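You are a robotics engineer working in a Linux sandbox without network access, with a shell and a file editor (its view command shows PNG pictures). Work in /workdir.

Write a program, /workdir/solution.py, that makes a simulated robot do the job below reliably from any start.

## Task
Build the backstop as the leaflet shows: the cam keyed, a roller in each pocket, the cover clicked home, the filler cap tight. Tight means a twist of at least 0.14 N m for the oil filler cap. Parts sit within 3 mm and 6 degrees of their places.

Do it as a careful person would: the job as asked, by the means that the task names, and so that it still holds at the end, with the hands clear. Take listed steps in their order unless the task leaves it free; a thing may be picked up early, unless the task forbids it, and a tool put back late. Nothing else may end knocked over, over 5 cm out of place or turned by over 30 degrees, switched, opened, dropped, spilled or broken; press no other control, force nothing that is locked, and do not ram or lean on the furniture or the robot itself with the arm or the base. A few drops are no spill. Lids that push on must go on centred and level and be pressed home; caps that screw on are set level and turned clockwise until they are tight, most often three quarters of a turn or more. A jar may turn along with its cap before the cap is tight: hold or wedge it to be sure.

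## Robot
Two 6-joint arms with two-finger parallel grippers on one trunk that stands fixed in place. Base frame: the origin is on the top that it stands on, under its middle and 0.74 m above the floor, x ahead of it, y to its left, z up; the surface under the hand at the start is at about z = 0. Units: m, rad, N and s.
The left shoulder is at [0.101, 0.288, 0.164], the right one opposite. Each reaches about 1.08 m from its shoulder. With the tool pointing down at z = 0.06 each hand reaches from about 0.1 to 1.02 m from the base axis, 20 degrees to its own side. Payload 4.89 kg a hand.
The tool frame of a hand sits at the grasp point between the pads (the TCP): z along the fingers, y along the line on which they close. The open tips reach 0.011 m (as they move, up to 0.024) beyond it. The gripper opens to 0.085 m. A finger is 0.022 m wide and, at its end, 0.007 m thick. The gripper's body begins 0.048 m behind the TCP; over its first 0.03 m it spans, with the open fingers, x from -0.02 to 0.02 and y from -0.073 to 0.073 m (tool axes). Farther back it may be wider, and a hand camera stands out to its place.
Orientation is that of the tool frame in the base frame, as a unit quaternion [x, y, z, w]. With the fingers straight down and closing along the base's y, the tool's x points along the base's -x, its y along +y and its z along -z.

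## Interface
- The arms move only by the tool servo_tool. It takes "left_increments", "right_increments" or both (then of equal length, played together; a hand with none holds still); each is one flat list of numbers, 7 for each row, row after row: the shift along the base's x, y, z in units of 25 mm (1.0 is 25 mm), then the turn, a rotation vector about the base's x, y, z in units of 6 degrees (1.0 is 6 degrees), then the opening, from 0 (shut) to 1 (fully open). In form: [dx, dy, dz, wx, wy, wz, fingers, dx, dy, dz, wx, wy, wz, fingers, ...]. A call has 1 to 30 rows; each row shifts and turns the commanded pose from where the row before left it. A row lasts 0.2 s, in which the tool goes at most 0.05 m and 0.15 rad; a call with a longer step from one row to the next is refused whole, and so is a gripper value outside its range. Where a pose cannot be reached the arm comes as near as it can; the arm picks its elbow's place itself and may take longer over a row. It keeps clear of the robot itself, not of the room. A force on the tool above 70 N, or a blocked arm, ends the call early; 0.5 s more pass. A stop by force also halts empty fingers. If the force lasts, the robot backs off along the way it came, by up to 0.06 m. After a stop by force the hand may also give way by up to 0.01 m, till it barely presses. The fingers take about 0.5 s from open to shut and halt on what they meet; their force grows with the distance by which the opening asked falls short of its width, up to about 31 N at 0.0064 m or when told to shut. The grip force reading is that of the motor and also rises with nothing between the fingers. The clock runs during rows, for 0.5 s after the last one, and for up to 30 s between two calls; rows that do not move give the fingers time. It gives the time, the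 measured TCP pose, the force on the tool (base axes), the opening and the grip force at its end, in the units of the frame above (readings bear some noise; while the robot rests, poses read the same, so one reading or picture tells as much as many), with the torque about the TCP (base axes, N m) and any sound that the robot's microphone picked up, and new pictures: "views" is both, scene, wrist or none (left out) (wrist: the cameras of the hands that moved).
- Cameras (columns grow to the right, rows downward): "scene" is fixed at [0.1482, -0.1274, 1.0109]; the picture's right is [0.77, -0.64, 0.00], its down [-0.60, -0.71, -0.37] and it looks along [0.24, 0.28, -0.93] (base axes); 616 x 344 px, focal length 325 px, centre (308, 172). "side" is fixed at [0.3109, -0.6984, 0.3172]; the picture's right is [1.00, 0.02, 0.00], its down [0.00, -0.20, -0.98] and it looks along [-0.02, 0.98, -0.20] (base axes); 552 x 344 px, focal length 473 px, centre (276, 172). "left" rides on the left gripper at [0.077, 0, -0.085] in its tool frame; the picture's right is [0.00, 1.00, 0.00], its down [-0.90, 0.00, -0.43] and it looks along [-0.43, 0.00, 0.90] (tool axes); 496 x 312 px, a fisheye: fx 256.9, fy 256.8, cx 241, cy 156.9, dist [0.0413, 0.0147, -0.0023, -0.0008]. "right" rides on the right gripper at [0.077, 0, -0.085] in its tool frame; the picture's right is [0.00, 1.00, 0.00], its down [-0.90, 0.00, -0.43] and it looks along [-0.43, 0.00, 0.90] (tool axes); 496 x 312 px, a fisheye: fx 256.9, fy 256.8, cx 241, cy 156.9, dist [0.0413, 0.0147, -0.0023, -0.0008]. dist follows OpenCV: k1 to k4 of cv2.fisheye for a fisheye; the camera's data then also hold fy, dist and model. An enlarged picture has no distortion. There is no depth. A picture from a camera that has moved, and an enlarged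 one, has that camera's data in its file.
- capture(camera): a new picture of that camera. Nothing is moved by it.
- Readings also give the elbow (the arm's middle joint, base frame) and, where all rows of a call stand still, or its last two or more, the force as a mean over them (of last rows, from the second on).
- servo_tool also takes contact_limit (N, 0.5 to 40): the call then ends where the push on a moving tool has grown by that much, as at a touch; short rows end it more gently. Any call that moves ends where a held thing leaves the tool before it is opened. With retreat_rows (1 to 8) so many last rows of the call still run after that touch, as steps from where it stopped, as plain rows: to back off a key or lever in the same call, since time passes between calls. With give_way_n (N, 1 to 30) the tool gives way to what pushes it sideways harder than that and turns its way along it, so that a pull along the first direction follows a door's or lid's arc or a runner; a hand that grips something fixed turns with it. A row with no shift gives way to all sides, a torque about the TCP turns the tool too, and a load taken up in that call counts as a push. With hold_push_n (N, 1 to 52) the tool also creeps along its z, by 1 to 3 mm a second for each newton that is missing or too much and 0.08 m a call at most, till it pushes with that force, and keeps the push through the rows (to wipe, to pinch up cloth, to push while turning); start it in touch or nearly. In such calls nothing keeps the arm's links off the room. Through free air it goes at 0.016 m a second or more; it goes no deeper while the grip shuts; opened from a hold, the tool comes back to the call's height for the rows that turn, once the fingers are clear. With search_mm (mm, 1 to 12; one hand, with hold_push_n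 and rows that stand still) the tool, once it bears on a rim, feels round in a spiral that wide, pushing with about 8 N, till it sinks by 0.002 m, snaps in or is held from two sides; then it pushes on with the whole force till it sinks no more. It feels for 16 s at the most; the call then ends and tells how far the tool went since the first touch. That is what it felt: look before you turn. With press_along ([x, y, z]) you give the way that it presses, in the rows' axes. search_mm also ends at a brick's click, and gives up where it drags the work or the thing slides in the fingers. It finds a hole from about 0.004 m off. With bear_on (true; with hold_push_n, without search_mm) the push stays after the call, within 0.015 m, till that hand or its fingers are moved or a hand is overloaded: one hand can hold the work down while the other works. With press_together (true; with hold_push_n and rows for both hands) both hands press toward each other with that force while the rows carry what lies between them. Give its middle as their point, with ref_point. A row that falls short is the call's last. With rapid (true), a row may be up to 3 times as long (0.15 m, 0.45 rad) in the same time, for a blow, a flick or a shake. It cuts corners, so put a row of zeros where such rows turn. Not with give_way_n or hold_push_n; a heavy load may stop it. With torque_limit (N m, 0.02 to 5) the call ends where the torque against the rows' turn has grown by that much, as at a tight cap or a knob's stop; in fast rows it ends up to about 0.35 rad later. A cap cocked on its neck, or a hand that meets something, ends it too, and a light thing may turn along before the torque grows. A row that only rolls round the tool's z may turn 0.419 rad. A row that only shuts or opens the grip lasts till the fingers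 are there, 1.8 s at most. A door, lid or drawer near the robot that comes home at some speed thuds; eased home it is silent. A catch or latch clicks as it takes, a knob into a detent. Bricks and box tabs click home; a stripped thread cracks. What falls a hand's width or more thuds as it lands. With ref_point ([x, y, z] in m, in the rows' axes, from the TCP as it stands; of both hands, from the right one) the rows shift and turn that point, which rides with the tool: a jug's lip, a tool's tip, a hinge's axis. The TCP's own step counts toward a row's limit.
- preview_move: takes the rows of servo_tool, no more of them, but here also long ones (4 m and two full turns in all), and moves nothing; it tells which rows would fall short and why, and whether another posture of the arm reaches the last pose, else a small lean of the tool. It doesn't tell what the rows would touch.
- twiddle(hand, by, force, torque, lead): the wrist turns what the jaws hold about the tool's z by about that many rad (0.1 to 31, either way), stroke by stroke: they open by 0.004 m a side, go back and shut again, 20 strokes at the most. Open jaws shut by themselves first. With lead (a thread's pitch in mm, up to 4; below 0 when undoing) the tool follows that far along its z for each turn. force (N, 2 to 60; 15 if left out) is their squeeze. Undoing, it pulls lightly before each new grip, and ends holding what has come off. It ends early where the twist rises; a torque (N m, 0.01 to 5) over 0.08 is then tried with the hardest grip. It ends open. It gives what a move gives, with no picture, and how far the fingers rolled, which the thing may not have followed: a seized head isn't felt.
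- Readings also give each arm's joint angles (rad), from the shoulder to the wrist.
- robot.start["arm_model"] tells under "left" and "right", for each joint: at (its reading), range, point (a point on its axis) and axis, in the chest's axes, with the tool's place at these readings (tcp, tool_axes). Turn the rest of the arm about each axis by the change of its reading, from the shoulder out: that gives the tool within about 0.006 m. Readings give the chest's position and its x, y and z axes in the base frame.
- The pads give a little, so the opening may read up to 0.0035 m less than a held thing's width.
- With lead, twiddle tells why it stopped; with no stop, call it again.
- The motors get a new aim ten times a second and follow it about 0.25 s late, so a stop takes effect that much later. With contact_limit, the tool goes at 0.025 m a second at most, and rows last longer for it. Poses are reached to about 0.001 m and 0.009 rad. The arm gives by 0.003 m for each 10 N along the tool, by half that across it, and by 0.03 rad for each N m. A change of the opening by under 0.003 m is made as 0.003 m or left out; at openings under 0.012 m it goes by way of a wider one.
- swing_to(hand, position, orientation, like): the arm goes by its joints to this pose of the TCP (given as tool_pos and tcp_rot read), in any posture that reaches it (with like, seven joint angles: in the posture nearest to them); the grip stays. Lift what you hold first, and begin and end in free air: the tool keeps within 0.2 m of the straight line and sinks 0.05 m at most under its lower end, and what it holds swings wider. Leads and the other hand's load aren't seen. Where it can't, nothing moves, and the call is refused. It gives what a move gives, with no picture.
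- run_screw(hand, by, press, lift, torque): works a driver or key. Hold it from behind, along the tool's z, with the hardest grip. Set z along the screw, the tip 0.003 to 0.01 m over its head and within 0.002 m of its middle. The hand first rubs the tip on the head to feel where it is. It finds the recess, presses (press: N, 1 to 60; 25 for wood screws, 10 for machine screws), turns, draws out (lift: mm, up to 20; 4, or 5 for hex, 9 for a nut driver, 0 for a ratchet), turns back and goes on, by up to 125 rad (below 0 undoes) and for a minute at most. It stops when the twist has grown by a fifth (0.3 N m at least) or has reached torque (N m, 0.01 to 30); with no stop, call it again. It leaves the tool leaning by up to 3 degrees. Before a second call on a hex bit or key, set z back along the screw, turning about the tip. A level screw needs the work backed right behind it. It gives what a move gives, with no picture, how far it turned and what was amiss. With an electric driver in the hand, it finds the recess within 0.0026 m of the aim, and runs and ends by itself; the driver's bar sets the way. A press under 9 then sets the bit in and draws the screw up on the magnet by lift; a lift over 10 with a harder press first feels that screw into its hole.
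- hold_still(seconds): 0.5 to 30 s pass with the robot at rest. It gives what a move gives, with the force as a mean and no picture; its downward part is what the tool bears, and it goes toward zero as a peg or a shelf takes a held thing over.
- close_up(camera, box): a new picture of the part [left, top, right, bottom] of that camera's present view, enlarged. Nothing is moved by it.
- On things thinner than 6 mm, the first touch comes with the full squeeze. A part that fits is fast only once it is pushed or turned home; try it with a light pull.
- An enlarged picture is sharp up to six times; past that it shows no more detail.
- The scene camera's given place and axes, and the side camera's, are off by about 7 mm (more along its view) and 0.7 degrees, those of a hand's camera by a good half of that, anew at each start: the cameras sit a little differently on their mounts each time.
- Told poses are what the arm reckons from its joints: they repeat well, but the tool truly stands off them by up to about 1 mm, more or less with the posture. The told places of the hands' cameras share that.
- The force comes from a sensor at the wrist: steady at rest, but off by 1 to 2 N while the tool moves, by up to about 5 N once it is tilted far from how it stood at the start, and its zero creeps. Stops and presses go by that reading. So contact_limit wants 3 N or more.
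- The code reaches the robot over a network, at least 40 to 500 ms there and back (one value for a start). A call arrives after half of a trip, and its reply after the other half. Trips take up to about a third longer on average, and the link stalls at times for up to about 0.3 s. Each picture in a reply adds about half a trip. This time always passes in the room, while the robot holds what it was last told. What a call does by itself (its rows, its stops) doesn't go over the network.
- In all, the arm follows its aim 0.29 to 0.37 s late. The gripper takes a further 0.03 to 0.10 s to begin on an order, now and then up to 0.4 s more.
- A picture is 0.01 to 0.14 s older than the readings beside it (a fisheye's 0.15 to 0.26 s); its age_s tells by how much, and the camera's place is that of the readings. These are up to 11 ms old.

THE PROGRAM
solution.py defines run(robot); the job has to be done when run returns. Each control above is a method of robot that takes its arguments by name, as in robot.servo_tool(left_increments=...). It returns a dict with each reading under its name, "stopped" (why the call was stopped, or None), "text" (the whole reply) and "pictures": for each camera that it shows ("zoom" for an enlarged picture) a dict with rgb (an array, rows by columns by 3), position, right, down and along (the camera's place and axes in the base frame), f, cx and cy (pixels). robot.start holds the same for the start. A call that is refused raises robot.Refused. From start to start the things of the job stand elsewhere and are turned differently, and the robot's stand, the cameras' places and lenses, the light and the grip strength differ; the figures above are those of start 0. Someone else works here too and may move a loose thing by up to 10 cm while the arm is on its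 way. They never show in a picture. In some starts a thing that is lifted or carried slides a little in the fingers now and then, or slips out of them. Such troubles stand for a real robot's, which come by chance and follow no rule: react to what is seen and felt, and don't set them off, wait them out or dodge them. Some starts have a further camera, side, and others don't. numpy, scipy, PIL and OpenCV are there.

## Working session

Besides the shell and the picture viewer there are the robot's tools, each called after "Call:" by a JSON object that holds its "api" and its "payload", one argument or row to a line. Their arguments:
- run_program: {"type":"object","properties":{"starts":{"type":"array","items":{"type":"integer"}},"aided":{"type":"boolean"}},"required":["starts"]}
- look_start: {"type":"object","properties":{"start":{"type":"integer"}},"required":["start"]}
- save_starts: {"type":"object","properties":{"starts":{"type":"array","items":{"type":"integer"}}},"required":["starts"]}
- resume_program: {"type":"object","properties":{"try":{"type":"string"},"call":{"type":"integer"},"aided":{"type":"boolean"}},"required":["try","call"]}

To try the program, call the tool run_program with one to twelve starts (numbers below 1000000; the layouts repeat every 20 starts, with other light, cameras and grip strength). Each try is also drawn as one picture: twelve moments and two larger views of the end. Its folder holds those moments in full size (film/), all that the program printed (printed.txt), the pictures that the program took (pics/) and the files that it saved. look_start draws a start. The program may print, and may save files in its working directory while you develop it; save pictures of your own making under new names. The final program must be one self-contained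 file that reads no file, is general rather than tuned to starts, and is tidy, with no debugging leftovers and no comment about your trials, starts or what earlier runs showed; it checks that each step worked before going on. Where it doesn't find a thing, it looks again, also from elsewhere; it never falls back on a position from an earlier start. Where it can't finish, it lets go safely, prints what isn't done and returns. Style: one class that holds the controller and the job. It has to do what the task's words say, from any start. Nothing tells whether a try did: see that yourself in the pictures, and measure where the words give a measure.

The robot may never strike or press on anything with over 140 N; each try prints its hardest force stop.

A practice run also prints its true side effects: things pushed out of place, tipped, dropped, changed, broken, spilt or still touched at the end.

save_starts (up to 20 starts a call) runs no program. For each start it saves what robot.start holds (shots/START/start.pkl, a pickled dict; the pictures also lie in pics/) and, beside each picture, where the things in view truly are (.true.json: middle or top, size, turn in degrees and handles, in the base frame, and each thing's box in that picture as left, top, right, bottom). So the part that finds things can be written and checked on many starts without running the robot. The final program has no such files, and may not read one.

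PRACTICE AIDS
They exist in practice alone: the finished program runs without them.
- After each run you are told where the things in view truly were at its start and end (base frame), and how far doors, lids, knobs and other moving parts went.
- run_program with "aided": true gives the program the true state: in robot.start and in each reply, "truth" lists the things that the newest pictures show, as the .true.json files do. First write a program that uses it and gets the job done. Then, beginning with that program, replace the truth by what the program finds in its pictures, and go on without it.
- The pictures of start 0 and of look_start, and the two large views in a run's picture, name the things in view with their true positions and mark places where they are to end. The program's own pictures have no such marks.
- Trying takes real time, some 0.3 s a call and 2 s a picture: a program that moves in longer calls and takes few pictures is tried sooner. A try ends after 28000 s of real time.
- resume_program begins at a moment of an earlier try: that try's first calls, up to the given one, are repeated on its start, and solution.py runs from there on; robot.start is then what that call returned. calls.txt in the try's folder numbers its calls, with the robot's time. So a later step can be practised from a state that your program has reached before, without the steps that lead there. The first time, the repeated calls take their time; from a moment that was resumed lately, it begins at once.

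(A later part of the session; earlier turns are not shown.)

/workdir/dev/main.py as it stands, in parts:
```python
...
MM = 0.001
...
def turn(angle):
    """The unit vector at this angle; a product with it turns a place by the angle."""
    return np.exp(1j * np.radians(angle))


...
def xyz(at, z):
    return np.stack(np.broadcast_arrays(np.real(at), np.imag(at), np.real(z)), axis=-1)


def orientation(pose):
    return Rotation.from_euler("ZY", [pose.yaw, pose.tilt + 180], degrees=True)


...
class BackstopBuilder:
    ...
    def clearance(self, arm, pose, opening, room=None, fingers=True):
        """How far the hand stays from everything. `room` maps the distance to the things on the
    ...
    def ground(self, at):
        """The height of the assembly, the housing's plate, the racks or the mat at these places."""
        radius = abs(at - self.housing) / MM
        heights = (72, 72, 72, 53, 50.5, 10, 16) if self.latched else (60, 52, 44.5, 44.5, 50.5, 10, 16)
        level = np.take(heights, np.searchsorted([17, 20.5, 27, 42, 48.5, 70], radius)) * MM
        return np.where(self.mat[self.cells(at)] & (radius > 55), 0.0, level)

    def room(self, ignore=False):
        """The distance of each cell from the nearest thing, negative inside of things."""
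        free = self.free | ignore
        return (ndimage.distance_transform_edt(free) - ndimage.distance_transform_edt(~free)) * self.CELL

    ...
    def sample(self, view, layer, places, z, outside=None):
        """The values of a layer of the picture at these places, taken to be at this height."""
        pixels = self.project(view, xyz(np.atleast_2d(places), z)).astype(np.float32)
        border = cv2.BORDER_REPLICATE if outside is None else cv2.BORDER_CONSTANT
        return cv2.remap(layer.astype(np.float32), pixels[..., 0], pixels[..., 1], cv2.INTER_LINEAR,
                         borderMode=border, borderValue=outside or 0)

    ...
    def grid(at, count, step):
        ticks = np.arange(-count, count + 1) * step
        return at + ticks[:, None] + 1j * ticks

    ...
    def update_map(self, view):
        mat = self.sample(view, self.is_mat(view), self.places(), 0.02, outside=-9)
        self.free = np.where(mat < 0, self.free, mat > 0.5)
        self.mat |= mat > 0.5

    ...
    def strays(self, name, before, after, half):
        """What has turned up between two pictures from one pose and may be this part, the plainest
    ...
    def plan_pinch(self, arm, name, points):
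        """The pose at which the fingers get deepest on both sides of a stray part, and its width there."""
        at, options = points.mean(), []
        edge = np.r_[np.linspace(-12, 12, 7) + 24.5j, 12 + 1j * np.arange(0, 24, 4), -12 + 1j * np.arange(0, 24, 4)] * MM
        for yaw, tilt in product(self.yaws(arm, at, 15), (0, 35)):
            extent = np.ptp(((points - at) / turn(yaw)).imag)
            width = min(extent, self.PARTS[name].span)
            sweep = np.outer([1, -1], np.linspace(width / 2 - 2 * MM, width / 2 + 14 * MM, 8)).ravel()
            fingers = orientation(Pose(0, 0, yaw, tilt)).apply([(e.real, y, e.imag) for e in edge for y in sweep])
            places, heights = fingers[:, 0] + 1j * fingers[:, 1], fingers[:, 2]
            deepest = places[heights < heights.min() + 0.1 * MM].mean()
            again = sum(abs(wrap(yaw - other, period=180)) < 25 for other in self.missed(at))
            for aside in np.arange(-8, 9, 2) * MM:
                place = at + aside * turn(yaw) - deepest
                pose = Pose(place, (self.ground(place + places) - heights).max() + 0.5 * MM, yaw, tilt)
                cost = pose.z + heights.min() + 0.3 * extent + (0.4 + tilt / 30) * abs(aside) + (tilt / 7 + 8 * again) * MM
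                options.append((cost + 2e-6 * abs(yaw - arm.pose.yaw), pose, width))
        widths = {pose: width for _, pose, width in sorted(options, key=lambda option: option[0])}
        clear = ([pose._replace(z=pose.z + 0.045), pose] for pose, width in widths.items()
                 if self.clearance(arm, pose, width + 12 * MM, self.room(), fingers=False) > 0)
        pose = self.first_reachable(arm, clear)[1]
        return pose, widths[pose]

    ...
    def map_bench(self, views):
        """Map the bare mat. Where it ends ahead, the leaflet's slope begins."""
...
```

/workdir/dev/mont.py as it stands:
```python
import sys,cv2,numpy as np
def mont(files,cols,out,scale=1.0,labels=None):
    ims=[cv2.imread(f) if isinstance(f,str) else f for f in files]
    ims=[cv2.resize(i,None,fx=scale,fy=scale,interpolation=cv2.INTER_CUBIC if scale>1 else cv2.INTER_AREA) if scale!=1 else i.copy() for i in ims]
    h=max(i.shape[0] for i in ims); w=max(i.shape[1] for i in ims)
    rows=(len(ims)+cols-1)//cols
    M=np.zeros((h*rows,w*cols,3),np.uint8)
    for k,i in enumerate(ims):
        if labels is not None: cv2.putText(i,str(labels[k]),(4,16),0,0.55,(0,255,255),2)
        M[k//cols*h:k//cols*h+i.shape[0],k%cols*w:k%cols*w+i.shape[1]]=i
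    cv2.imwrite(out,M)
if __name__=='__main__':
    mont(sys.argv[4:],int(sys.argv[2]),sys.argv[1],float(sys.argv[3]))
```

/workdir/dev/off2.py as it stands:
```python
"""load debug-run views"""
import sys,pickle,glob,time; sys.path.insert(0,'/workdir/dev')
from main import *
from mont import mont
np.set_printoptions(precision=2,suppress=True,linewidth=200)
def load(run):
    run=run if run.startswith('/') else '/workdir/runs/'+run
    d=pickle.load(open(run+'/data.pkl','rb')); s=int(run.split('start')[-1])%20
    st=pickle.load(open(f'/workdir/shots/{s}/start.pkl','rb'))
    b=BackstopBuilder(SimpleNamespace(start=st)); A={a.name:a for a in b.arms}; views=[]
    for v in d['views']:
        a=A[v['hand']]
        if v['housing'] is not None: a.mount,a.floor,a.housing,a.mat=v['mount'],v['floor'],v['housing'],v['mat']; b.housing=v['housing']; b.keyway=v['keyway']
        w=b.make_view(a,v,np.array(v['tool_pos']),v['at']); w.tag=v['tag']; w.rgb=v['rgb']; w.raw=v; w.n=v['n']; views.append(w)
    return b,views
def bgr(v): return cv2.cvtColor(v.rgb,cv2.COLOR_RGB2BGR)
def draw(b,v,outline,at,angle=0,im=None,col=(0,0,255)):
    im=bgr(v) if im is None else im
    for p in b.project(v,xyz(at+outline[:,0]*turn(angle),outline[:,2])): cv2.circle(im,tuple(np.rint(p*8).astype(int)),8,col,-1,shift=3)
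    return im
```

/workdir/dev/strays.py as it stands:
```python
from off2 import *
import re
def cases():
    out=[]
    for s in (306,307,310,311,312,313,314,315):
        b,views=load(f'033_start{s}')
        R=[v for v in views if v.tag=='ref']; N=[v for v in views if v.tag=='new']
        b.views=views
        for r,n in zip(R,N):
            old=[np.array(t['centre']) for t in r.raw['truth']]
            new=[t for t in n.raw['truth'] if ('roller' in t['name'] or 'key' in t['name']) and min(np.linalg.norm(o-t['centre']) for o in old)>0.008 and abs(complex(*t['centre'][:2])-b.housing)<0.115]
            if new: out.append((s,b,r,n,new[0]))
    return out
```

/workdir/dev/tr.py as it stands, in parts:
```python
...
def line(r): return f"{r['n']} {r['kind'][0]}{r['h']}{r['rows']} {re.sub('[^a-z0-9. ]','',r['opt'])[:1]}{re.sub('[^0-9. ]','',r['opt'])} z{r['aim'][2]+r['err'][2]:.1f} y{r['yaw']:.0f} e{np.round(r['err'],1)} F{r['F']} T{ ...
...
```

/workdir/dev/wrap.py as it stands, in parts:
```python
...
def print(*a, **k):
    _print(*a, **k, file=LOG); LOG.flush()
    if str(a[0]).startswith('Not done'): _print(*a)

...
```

```bash
cd /workdir/dev; python - <<'E'
s=open('main.py').read()
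s=s.replace("""        widths = {pose: width for _, pose, width in sorted(options, key=lambda option: option[0])}
        clear = ([pose._replace(z=pose.z + 0.045), pose] for pose, width in widths.items()
                 if self.clearance(arm, pose, width + 12 * MM, self.room(), fingers=False) > 0)
""","""        widths, room = {pose: width for _, pose, width in sorted(options, key=lambda option: option[0])}, self.room()
        clear = ([pose._replace(z=pose.z + 0.045), pose] for pose, width in widths.items()
                 if self.clearance(arm, pose, width + 12 * MM, room, fingers=False) > 0)
""")
open('main.py','w').write(s)
E
cat > t42.py <<'E'
from strays import *
ims=[];lab=[];last=None
for s,b,r,n,t in cases():
    if b is not last: b.map_bench([v for v in b.views if v.tag=='survey'][:6]); last=b; b.reachable=lambda *a:True
    at=complex(*t['centre'][:2]); name='key' if 'key' in t['name'] else 'roller'
    t0=time.time(); B=b.strays(name,r,n,0.1); t1=time.time()
    B=[p for p in B if np.mean(b.ground(p)>0)>0.1]
    info=[(len(P)//2,complex(np.round((P.mean()-at)*1000))) for P in B]
    print(s,name,t['centre'][2],t['tilt'],round(abs(at-b.housing)*1000),info,end=' ')
    if not B: print(); continue
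    pose,w=b.plan_pinch(n.arm,name,B[0]); t2=time.time()
    tip=orientation(pose).apply([(x,y,0.024) for x,y in ((-.011,w/2+.006),(.011,w/2+.006),(.011,-w/2-.006),(-.011,-w/2-.006))])+xyz(pose.at,pose.z)
    print('tilt',pose.tilt,'w',round(w*1000),'low',round(tip[:,2].min()*1000),round(t1-t0,2),round(t2-t1,2))
    G2=b.grid(at,80,0.4*MM); z=t['centre'][2]
    im=np.clip(b.sample(n,n.image,G2,z)**2-4,0,255).astype(np.uint8)[...,::-1].copy()
    pix=lambda P:np.int32(np.c_[((P-at)/(0.4*MM)).imag+80,((P-at)/(0.4*MM)).real+80])
    for P in B: cv2.polylines(im,[cv2.convexHull(pix(P))],True,(0,0,255))
    q=pix(tip[:,0]+1j*tip[:,1]); cv2.line(im,tuple(q[0]),tuple(q[1]),(0,255,255),2); cv2.line(im,tuple(q[2]),tuple(q[3]),(0,255,255),2)
    for k in np.argsort(tip[:,2])[:2 if pose.tilt else 0]: cv2.circle(im,tuple(q[k]),3,(255,0,0),-1)
    ims.append(im); lab.append(f"{z*1000:.0f} {t['tilt']} low{tip[:,2].min()*1000:.0f}")
mont(ims,8,'/workdir/pics/m1.png',1.0,lab)
E
python t42.py
```

```text
306 key 0.01 66 83 [(395, (2-1j))] tilt 0 w 18 low 1 0.05 0.04
306 roller 0.023 0 55 [(103, 4j)] tilt 0 w 13 low 11 0.04 0.04
306 roller 0.054 37 26 [(362, (-0+2j))] tilt 0 w 22 low 52 0.05 0.05
306 roller 0.006 90 96 [] 
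306 roller 0.006 90 98 [] 
307 key 0.034 0 111 [] 
307 roller 0.049 0 26 [(290, (3+2j))] tilt 35 w 24 low 47 0.05 0.05
307 roller 0.023 0 55 [(99, (3-4j))] tilt 0 w 12 low 17 0.04 0.04
307 roller 0.006 90 101 [(56, (-11+128j))] tilt 35 w 6 low 46 0.05 0.04
310 key 0.004 90 90 [(356, (-4-7j))] tilt 0 w 11 low 17 0.04 0.04
310 roller 0.054 45 27 [(335, (-0+0j))] tilt 35 w 14 low 46 0.04 0.04
310 roller 0.064 0 44 [(297, (2+0j))] tilt 0 w 17 low 46 0.04 0.04
310 roller 0.023 0 54 [(90, (-4-3j))] tilt 0 w 12 low 17 0.04 0.04
311 key 0.018 0 88 [] 
311 roller 0.016 91 65 [(310, -0j)] tilt 0 w 28 low 11 0.04 0.04
311 roller 0.006 90 105 [] 
312 roller 0.049 0 26 [(191, (1+0j))] tilt 35 w 12 low 46 0.04 0.04
312 roller 0.049 180 26 [(172, (-0-0j))] tilt 35 w 13 low 48 0.04 0.04
312 roller 0.011 60 96 [] 
312 roller 0.006 90 112 [] 
313 key 0.018 0 85 [] 
313 roller 0.006 90 79 [] 
313 roller 0.013 0 100 [] 
313 roller 0.055 68 29 [(431, (1+1j))] tilt 35 w 17 low 47 0.04 0.04
313 roller 0.012 124 96 [] 
314 key 0.034 0 107 [] 
314 roller 0.023 0 58 [(154, (3-1j))] tilt 0 w 15 low 11 0.07 0.06
314 roller 0.006 90 103 [] 
314 roller 0.041 109 27 [(449, (3+3j))] tilt 35 w 28 low 47 0.04 0.04
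314 roller 0.054 40 26 [(314, 0j)] tilt 35 w 13 low 48 0.04 0.04
315 key 0.018 0 97 [(87, (2+10j))] tilt 0 w 9 low 17 0.04 0.04
315 roller 0.016 89 72 [(236, (4-0j))] tilt 0 w 13 low 17 0.04 0.04
315 roller 0.023 0 58 [(157, (-1+3j))] tilt 0 w 17 low 17 0.04 0.04
315 roller 0.016 90 62 [(293, (-1-0j))] tilt 0 w 28 low 11 0.04 0.04
315 roller 0.049 43 32 [(432, (2+0j))] tilt 0 w 16 low 52 0.04 0.04
315 roller 0.042 89 26 [(390, (5+1j))] tilt 35 w 28 low 47 0.04 0.04
```

View /workdir/pics/m1.png

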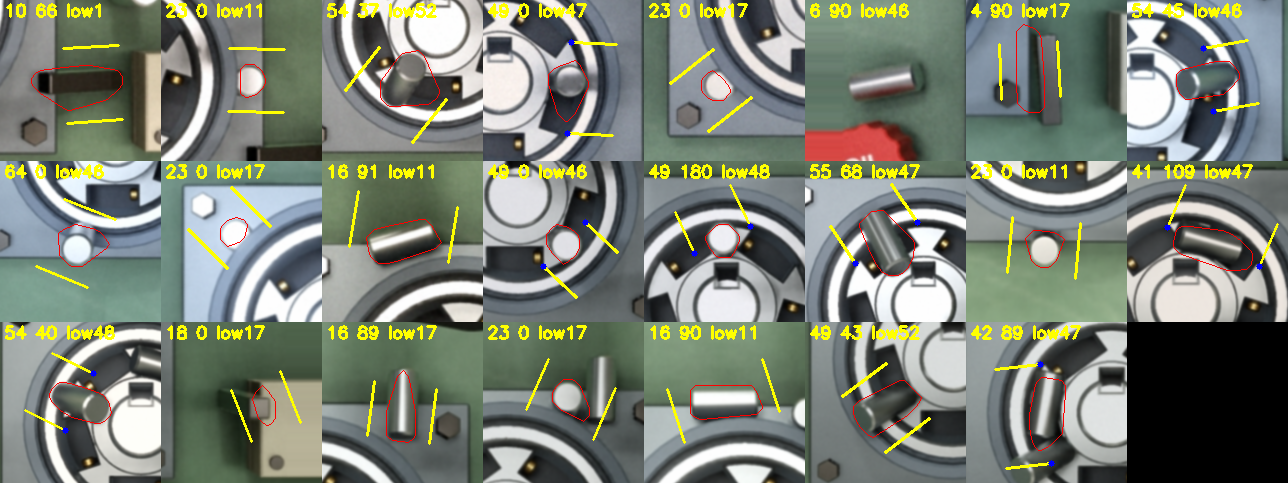

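```bash
cd /workdir/dev; cat > t43.py <<'E'
from strays import *
C=cases(); s,b,r,n,t=C[0]
ims=[]
for z in (0.010,0.015):
    G=b.housing+(b.grid(0,200,0.4*MM))*turn(b.keyway)
    im=np.clip(b.sample(r,r.image,G,z)**2-4,0,255).astype(np.uint8)[...,::-1].copy()
    for k in range(-80,81,10):
        p=int(200+k/0.4); cv2.line(im,(p,0),(p,400),(0,0,255) if k==0 else (0,160,255),1); cv2.line(im,(0,p),(400,p),(0,0,255) if k==0 else (0,160,255),1)
    ims.append(im)
for s,b,r,n,t in C:
    if t['tilt'] in (60,124): ims.append(cv2.resize(bgr(n),(401,401)))
mont(ims,2,'/workdir/pics/m1.png',1.4,['']*len(ims))
E
python t43.py; cat > t44.py <<'E'
from off2 import *
ims=[];lab=[]
for r in sorted(glob.glob('/workdir/runs/03[24]_start*')):
    b,views=load(r); S=[v for v in views if v.tag=='survey']
    if len(S)<=6: continue
    b.map_bench(S[:6]); first={(v.arm.name,v.at):v for v in S[:6]}
    names=[l.split()[-1] for l in open(r+'/log.txt') if ' install ' in l]; calls=[int(l.split(']')[0][1:]) for l in open(r+'/log.txt') if ' install ' in l]
    for v in S[6:21]:
        if (v.arm.name,v.at) not in first: continue
        name=[n for n,c in zip(names,calls) if c<v.n][-1]
        b.update_map(v)
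        for P in b.strays(name,first[v.arm.name,v.at],v,0.2):
            at=P.mean()
            if abs(at-b.housing)<0.055: continue
            T=v.raw['truth']; t=min(T,key=lambda t:abs(complex(*t['centre'][:2])-at)); d=at-complex(*t['centre'][:2])
            print(r[-12:],name,v.n,len(P)//2,np.round(at*1000),t['name'],np.round(d*1000),t['centre'][2],t['tilt'])
            G2=b.grid(at,80,0.6*MM); im=np.clip(b.sample(v,v.image,G2,0.012)**2-4,0,255).astype(np.uint8)[...,::-1].copy()
            pix=lambda P:np.int32(np.c_[((P-at)/(0.6*MM)).imag+80,((P-at)/(0.6*MM)).real+80])
            cv2.polylines(im,[cv2.convexHull(pix(P))],True,(0,0,255)); ims.append(im); lab.append(f"{r[-3:]} {name} {v.n}")
print(len(ims)); mont(ims[:56],8,'/workdir/pics/m2.png',1.0,lab[:56])
E
python t44.py
```

```text
032_start300 cam 126 5422 (219+137j) star cam (4-15j) 0.017 0
032_start300 cam 143 2869 (32-273j) clutch roller (-206-258j) 0.013 0
032_start300 roller 374 813 (246+514j) backstop cover (-100+74j) 0.014 0
032_start300 roller 374 222 (431+216j) oil filler cap (111+12j) 0.012 0
032_start300 roller 379 316 (377-61j) clutch roller (-0-0j) 0.013 0
032_start300 roller 379 155 (431+216j) oil filler cap (111+12j) 0.012 0
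032_start300 roller 384 429 (218-58j) clutch roller (-0+3j) 0.006 90
032_start300 roller 384 32 (80+280j) oil filler cap (-240+76j) 0.012 0
032_start300 roller 396 291 (378-63j) clutch roller (1-2j) 0.013 0
032_start300 roller 401 332 (67-273j) clutch roller (-151-212j) 0.006 90
032_start300 roller 401 414 (219-65j) clutch roller (1-4j) 0.006 90
032_start300 cap 561 1291 (326+215j) oil filler cap (1+4j) 0.012 180
032_start300 cap 561 829 (246+512j) oil filler cap (-79+301j) 0.012 180
032_start300 cap 561 236 (431+216j) clutch roller (31+94j) 0.031 0
032_start300 cap 566 957 (326+208j) oil filler cap (1-3j) 0.012 180
032_start300 cap 571 1787 (24+265j) oil filler cap (-301+54j) 0.012 180
032_start300 cap 571 1095 (323+208j) oil filler cap (-2-3j) 0.012 180
032_start301 cam 129 5621 (216+182j) star cam (9+20j) 0.017 180
032_start301 cam 215 5538 (215+182j) star cam (8+20j) 0.017 180
032_start302 cam 127 4141 (329+133j) star cam (3-1j) 0.023 11
032_start302 cam 132 3588 (324+130j) star cam (-2-4j) 0.023 11
032_start302 cam 144 1490 (279-271j) oil filler cap (-94-97j) 0.012 0
032_start302 cam 149 1909 (79-276j) clutch roller (34-134j) 0.013 0
032_start302 cam 237 4147 (329+132j) star cam (3-2j) 0.023 11
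032_start302 cam 242 3613 (324+130j) star cam (-2-4j) 0.023 11
032_start303 key 256 461 (427+206j) black shaft key (4+8j) 0.034 0
032_start303 key 261 134 (425+202j) black shaft key (2+4j) 0.034 0
032_start303 key 261 126 (435+218j) black shaft key (12+20j) 0.034 0
032_start303 key 285 140 (35-261j) clutch roller (-136-166j) 0.013 0
032_start303 key 381 227 (432+218j) star cam (42+123j) 0.035 0
032_start303 key 386 151 (433+216j) star cam (43+121j) 0.035 0
032_start303 key 391 252 (334-84j) oil filler cap (105-20j) 0.012 0
032_start304 key 177 305 (424+210j) black shaft key (-1-4j) 0.028 20
032_start304 key 182 322 (269+280j) clutch roller (-99+57j) 0.013 0
032_start304 key 182 251 (426+216j) black shaft key (1+2j) 0.028 20
032_start304 key 187 412 (337-80j) clutch roller (43-14j) 0.013 0
032_start304 key 187 157 (76+272j) backstop cover (-195-140j) 0.014 0
032_start304 key 199 435 (268-281j) oil filler cap (-152-96j) 0.012 0
032_start304 key 199 190 (597-275j) masking tape (-43+30j) 0.013 0
032_start304 key 413 309 (424+210j) black shaft key (-1-4j) 0.028 20
032_start304 key 418 328 (268+279j) clutch roller (-100+56j) 0.013 0
032_start304 key 418 242 (426+216j) black shaft key (1+2j) 0.028 20
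032_start304 key 423 424 (342-89j) clutch roller (48-23j) 0.013 0
032_start304 key 423 160 (76+272j) backstop cover (-195-140j) 0.014 0
032_start304 key 423 57 (56+267j) backstop cover (-215-145j) 0.014 0
032_start305 roller 311 340 (272+523j) backstop cover (-80+223j) 0.014 0
032_start305 roller 311 244 (432+218j) backstop cover (80-82j) 0.014 0
032_start305 roller 316 577 (270+281j) backstop cover (-82-19j) 0.014 0
032_start305 roller 316 479 (418-24j) clutch roller (1+2j) 0.006 90
032_start305 roller 316 292 (399-1j) clutch roller (1+3j) 0.006 90
032_start305 roller 316 91 (343-52j) clutch roller (-55-48j) 0.006 90
032_start305 roller 316 104 (436+219j) backstop cover (84-81j) 0.014 0
032_start305 roller 316 29 (431+207j) clutch roller (13+113j) 0.031 0
032_start305 roller 321 238 (336+282j) backstop cover (-16-18j) 0.014 0
032_start305 roller 321 246 (41+277j) oil filler cap (-185+242j) 0.012 0
032_start305 roller 321 194 (71+272j) backstop cover (-281-28j) 0.014 0
032_start305 roller 321 143 (94+272j) backstop cover (-258-28j) 0.014 0
032_start305 roller 335 413 (419-29j) clutch roller (2-3j) 0.006 90
032_start305 roller 335 250 (400-10j) clutch roller (2-6j) 0.006 90
032_start305 roller 442 248 (432+217j) clutch roller (32+95j) 0.031 180
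032_start305 roller 447 509 (268+280j) backstop cover (-84-20j) 0.014 0
032_start305 roller 447 444 (419-25j) clutch roller (1+1j) 0.006 90
032_start305 roller 447 91 (343-52j) clutch roller (-75-26j) 0.006 90
032_start305 roller 447 120 (435+219j) clutch roller (35+97j) 0.031 180
032_start305 roller 447 31 (431+207j) clutch roller (31+85j) 0.031 180
032_start305 roller 452 270 (336+281j) backstop cover (-16-19j) 0.014 0
032_start305 roller 452 356 (43+276j) oil filler cap (-183+241j) 0.012 0
032_start305 roller 452 281 (72+273j) backstop cover (-280-27j) 0.014 0
032_start305 roller 452 163 (94+272j) backstop cover (-258-28j) 0.014 0
032_start305 roller 464 393 (420-29j) clutch roller (2-3j) 0.006 90
032_start305 roller 469 175 (76-276j) oil filler cap (-150-311j) 0.012 0
034_start400 cam 124 3682 (181+189j) star cam (4+0j) 0.017 0
034_start400 roller 335 284 (433+217j) oil filler cap (113+13j) 0.012 0
034_start400 roller 340 315 (334+124j) clutch roller (3+1j) 0.023 0
034_start400 roller 340 133 (438+218j) oil filler cap (118+14j) 0.012 0
034_start400 roller 345 416 (336-82j) clutch roller (-118+26j) 0.013 0
034_start400 roller 345 137 (72+274j) oil filler cap (-248+70j) 0.012 0
034_start400 roller 345 190 (334+124j) clutch roller (3+1j) 0.023 0
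034_start400 roller 357 342 (270-283j) clutch roller (-184-175j) 0.013 0
034_start400 roller 362 247 (70-273j) clutch roller (-384-165j) 0.013 0
034_start400 roller 408 284 (433+217j) clutch roller (33+95j) 0.031 0
034_start400 roller 413 321 (334+124j) clutch roller (3+1j) 0.023 0
034_start400 roller 413 132 (438+218j) clutch roller (38+96j) 0.031 0
034_start400 roller 418 409 (343-91j) clutch roller (-55-159j) 0.031 0
034_start400 roller 418 183 (334+124j) clutch roller (3+1j) 0.023 0
034_start401 roller 299 250 (381+217j) clutch roller (32+95j) 0.031 0
034_start401 roller 304 66 (277-74j) clutch roller (77-129j) 0.006 90
034_start401 roller 304 180 (383+218j) clutch roller (34+96j) 0.031 0
034_start401 roller 309 540 (201+63j) clutch roller (1+8j) 0.006 90
034_start401 roller 309 192 (61+273j) clutch roller (-139+218j) 0.006 90
034_start401 roller 309 106 (39+264j) clutch roller (-161+209j) 0.006 90
034_start401 roller 321 435 (265-282j) oil filler cap (-42+7j) 0.012 0
034_start401 roller 326 660 (202+59j) clutch roller (2+4j) 0.006 90
034_start401 roller 435 250 (381+217j) clutch roller (32+95j) 0.031 0
034_start401 roller 440 66 (277-74j) clutch roller (-39-152j) 0.031 0
034_start401 roller 440 186 (383+218j) clutch roller (34+96j) 0.031 0
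034_start401 roller 445 240 (60+273j) clutch roller (-124+190j) 0.006 90
034_start401 roller 445 381 (184+87j) clutch roller 4j 0.006 90
034_start401 roller 445 205 (37+270j) clutch roller (-147+187j) 0.006 90
034_start403 cover 321 9578 (512+392j) backstop cover (-33-1j) 0.014 0
034_start403 cover 348 2096 (50-273j) oil filler cap (-179-209j) 0.012 0
034_start404 roller 324 222 (431+217j) clutch roller (13+122j) 0.031 0
034_start404 roller 324 48 (272+521j) backstop cover (1+109j) 0.014 0
034_start404 roller 329 655 (270+280j) backstop cover (-1-132j) 0.014 0
034_start404 roller 329 384 (333+52j) clutch roller (2+3j) 0.016 91
034_start404 roller 329 82 (437+218j) clutch roller (19+123j) 0.031 0
034_start404 roller 329 50 (307-58j) clutch roller (-24-107j) 0.016 91
034_start404 roller 329 34 (430+207j) clutch roller (12+112j) 0.031 0
034_start404 roller 334 407 (335-77j) clutch roller (4-126j) 0.016 91
034_start404 roller 334 445 (57+275j) backstop cover (-214-137j) 0.014 0
034_start404 roller 334 403 (331+54j) clutch roller 5j 0.016 91
034_start404 roller 334 30 (303-65j) clutch roller (-28-114j) 0.016 91
034_start404 roller 341 599 (476-237j) clutch roller (-5-5j) 0.006 90
034_start404 roller 346 462 (333+42j) clutch roller (2-7j) 0.016 91
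034_start404 roller 346 367 (481-233j) clutch roller (-0-1j) 0.006 90
034_start404 roller 346 98 (304-72j) clutch roller (-27-121j) 0.016 91
034_start404 roller 351 522 (102-269j) oil filler cap (-318-84j) 0.012 0
034_start404 roller 351 311 (57-273j) oil filler cap (-363-88j) 0.012 0
034_start404 roller 351 232 (297-67j) clutch roller (-34-116j) 0.016 91
034_start404 roller 417 592 (249+529j) backstop cover (-22+117j) 0.014 0
034_start404 roller 417 215 (431+217j) clutch roller (32+95j) 0.031 180
034_start404 roller 422 469 (269+282j) backstop cover (-2-130j) 0.014 0
034_start404 roller 422 378 (333+52j) clutch roller (2+3j) 0.016 91
034_start404 roller 422 89 (305-55j) clutch roller (-26-104j) 0.016 91
034_start404 roller 422 85 (437+218j) clutch roller (38+96j) 0.031 180
034_start404 roller 422 41 (430+208j) clutch roller (31+86j) 0.031 180
034_start404 roller 427 369 (336-78j) clutch roller (5-127j) 0.016 91
034_start404 roller 427 405 (331+53j) clutch roller 4j 0.016 91
034_start404 roller 427 121 (67+276j) backstop cover (-204-136j) 0.014 0
034_start404 roller 427 156 (44+279j) backstop cover (-227-133j) 0.014 0
034_start404 roller 427 121 (299-71j) clutch roller (-32-120j) 0.016 91
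034_start404 roller 427 39 (89+282j) backstop cover (-182-130j) 0.014 0
034_start404 roller 439 448 (333+43j) clutch roller (2-6j) 0.016 91
034_start404 roller 439 89 (304-72j) clutch roller (-27-121j) 0.016 91
034_start404 roller 444 498 (102-270j) oil filler cap (-318-85j) 0.012 0
034_start404 roller 444 296 (57-273j) oil filler cap (-363-88j) 0.012 0
034_start404 roller 444 239 (296-67j) clutch roller (-35-116j) 0.016 91
034_start405 cam 124 3663 (276+113j) star cam (4+13j) 0.017 0
034_start405 cam 129 6902 (252+132j) star cam (-20+32j) 0.017 0
034_start405 cam 141 2133 (283+78j) star cam (11-22j) 0.017 0
034_start405 cam 146 1969 (272+81j) star cam (-0-19j) 0.017 0
034_start406 cover 374 1480 (268+527j) oil filler cap (59+355j) 0.012 0
034_start406 cover 384 5446 (240+70j) backstop cover 2j 0.014 0
034_start406 cover 384 2123 (70+278j) oil filler cap (-139+106j) 0.012 0
034_start406 cover 396 1814 (273+66j) backstop cover (33-2j) 0.014 0
034_start406 cover 401 5128 (240+60j) backstop cover -8j 0.014 0
034_start407 cam 151 1905 (34-269j) clutch roller (-108+24j) 0.013 0
034_start407 roller 392 206 (333+170j) clutch roller (14+125j) 0.031 0
034_start407 roller 397 196 (333+167j) clutch roller (14+122j) 0.031 0
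034_start407 roller 402 439 (344-91j) oil filler cap (11-34j) 0.012 0
034_start407 roller 402 202 (331+166j) clutch roller (12+121j) 0.031 0
034_start407 roller 409 57 (232-187j) clutch roller (90+106j) 0.013 0
034_start407 roller 409 37 (242-165j) oil filler cap (-91-108j) 0.012 0
034_start407 roller 414 360 (271-286j) clutch roller (129+7j) 0.013 0
034_start407 roller 419 421 (89-158j) clutch roller (3-1j) 0.006 90
034_start407 roller 419 56 (102-286j) clutch roller (-40+7j) 0.013 0
034_start407 roller 419 54 (53-246j) clutch roller (-33-89j) 0.006 90
034_start407 roller 483 202 (333+170j) clutch roller (33+98j) 0.038 179
034_start407 roller 488 199 (333+167j) clutch roller (33+95j) 0.038 179
034_start407 roller 493 396 (345-91j) oil filler cap (12-34j) 0.012 0
034_start407 roller 493 206 (332+166j) clutch roller (32+94j) 0.038 179
161/workdir/dev/main.py:650: RuntimeWarning: divide by zero encountered in divide
  old *= cv2.medianBlur(np.uint8(np.clip(100 * (new / old).mean(axis=2), 0, 255)), 101)[..., None] / 100
/workdir/dev/main.py:650: RuntimeWarning: invalid value encountered in divide
  old *= cv2.medianBlur(np.uint8(np.clip(100 * (new / old).mean(axis=2), 0, 255)), 101)[..., None] / 100
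/workdir/dev/main.py:650: RuntimeWarning: invalid value encountered in cast
  old *= cv2.medianBlur(np.uint8(np.clip(100 * (new / old).mean(axis=2), 0, 255)), 101)[..., None] / 100
```

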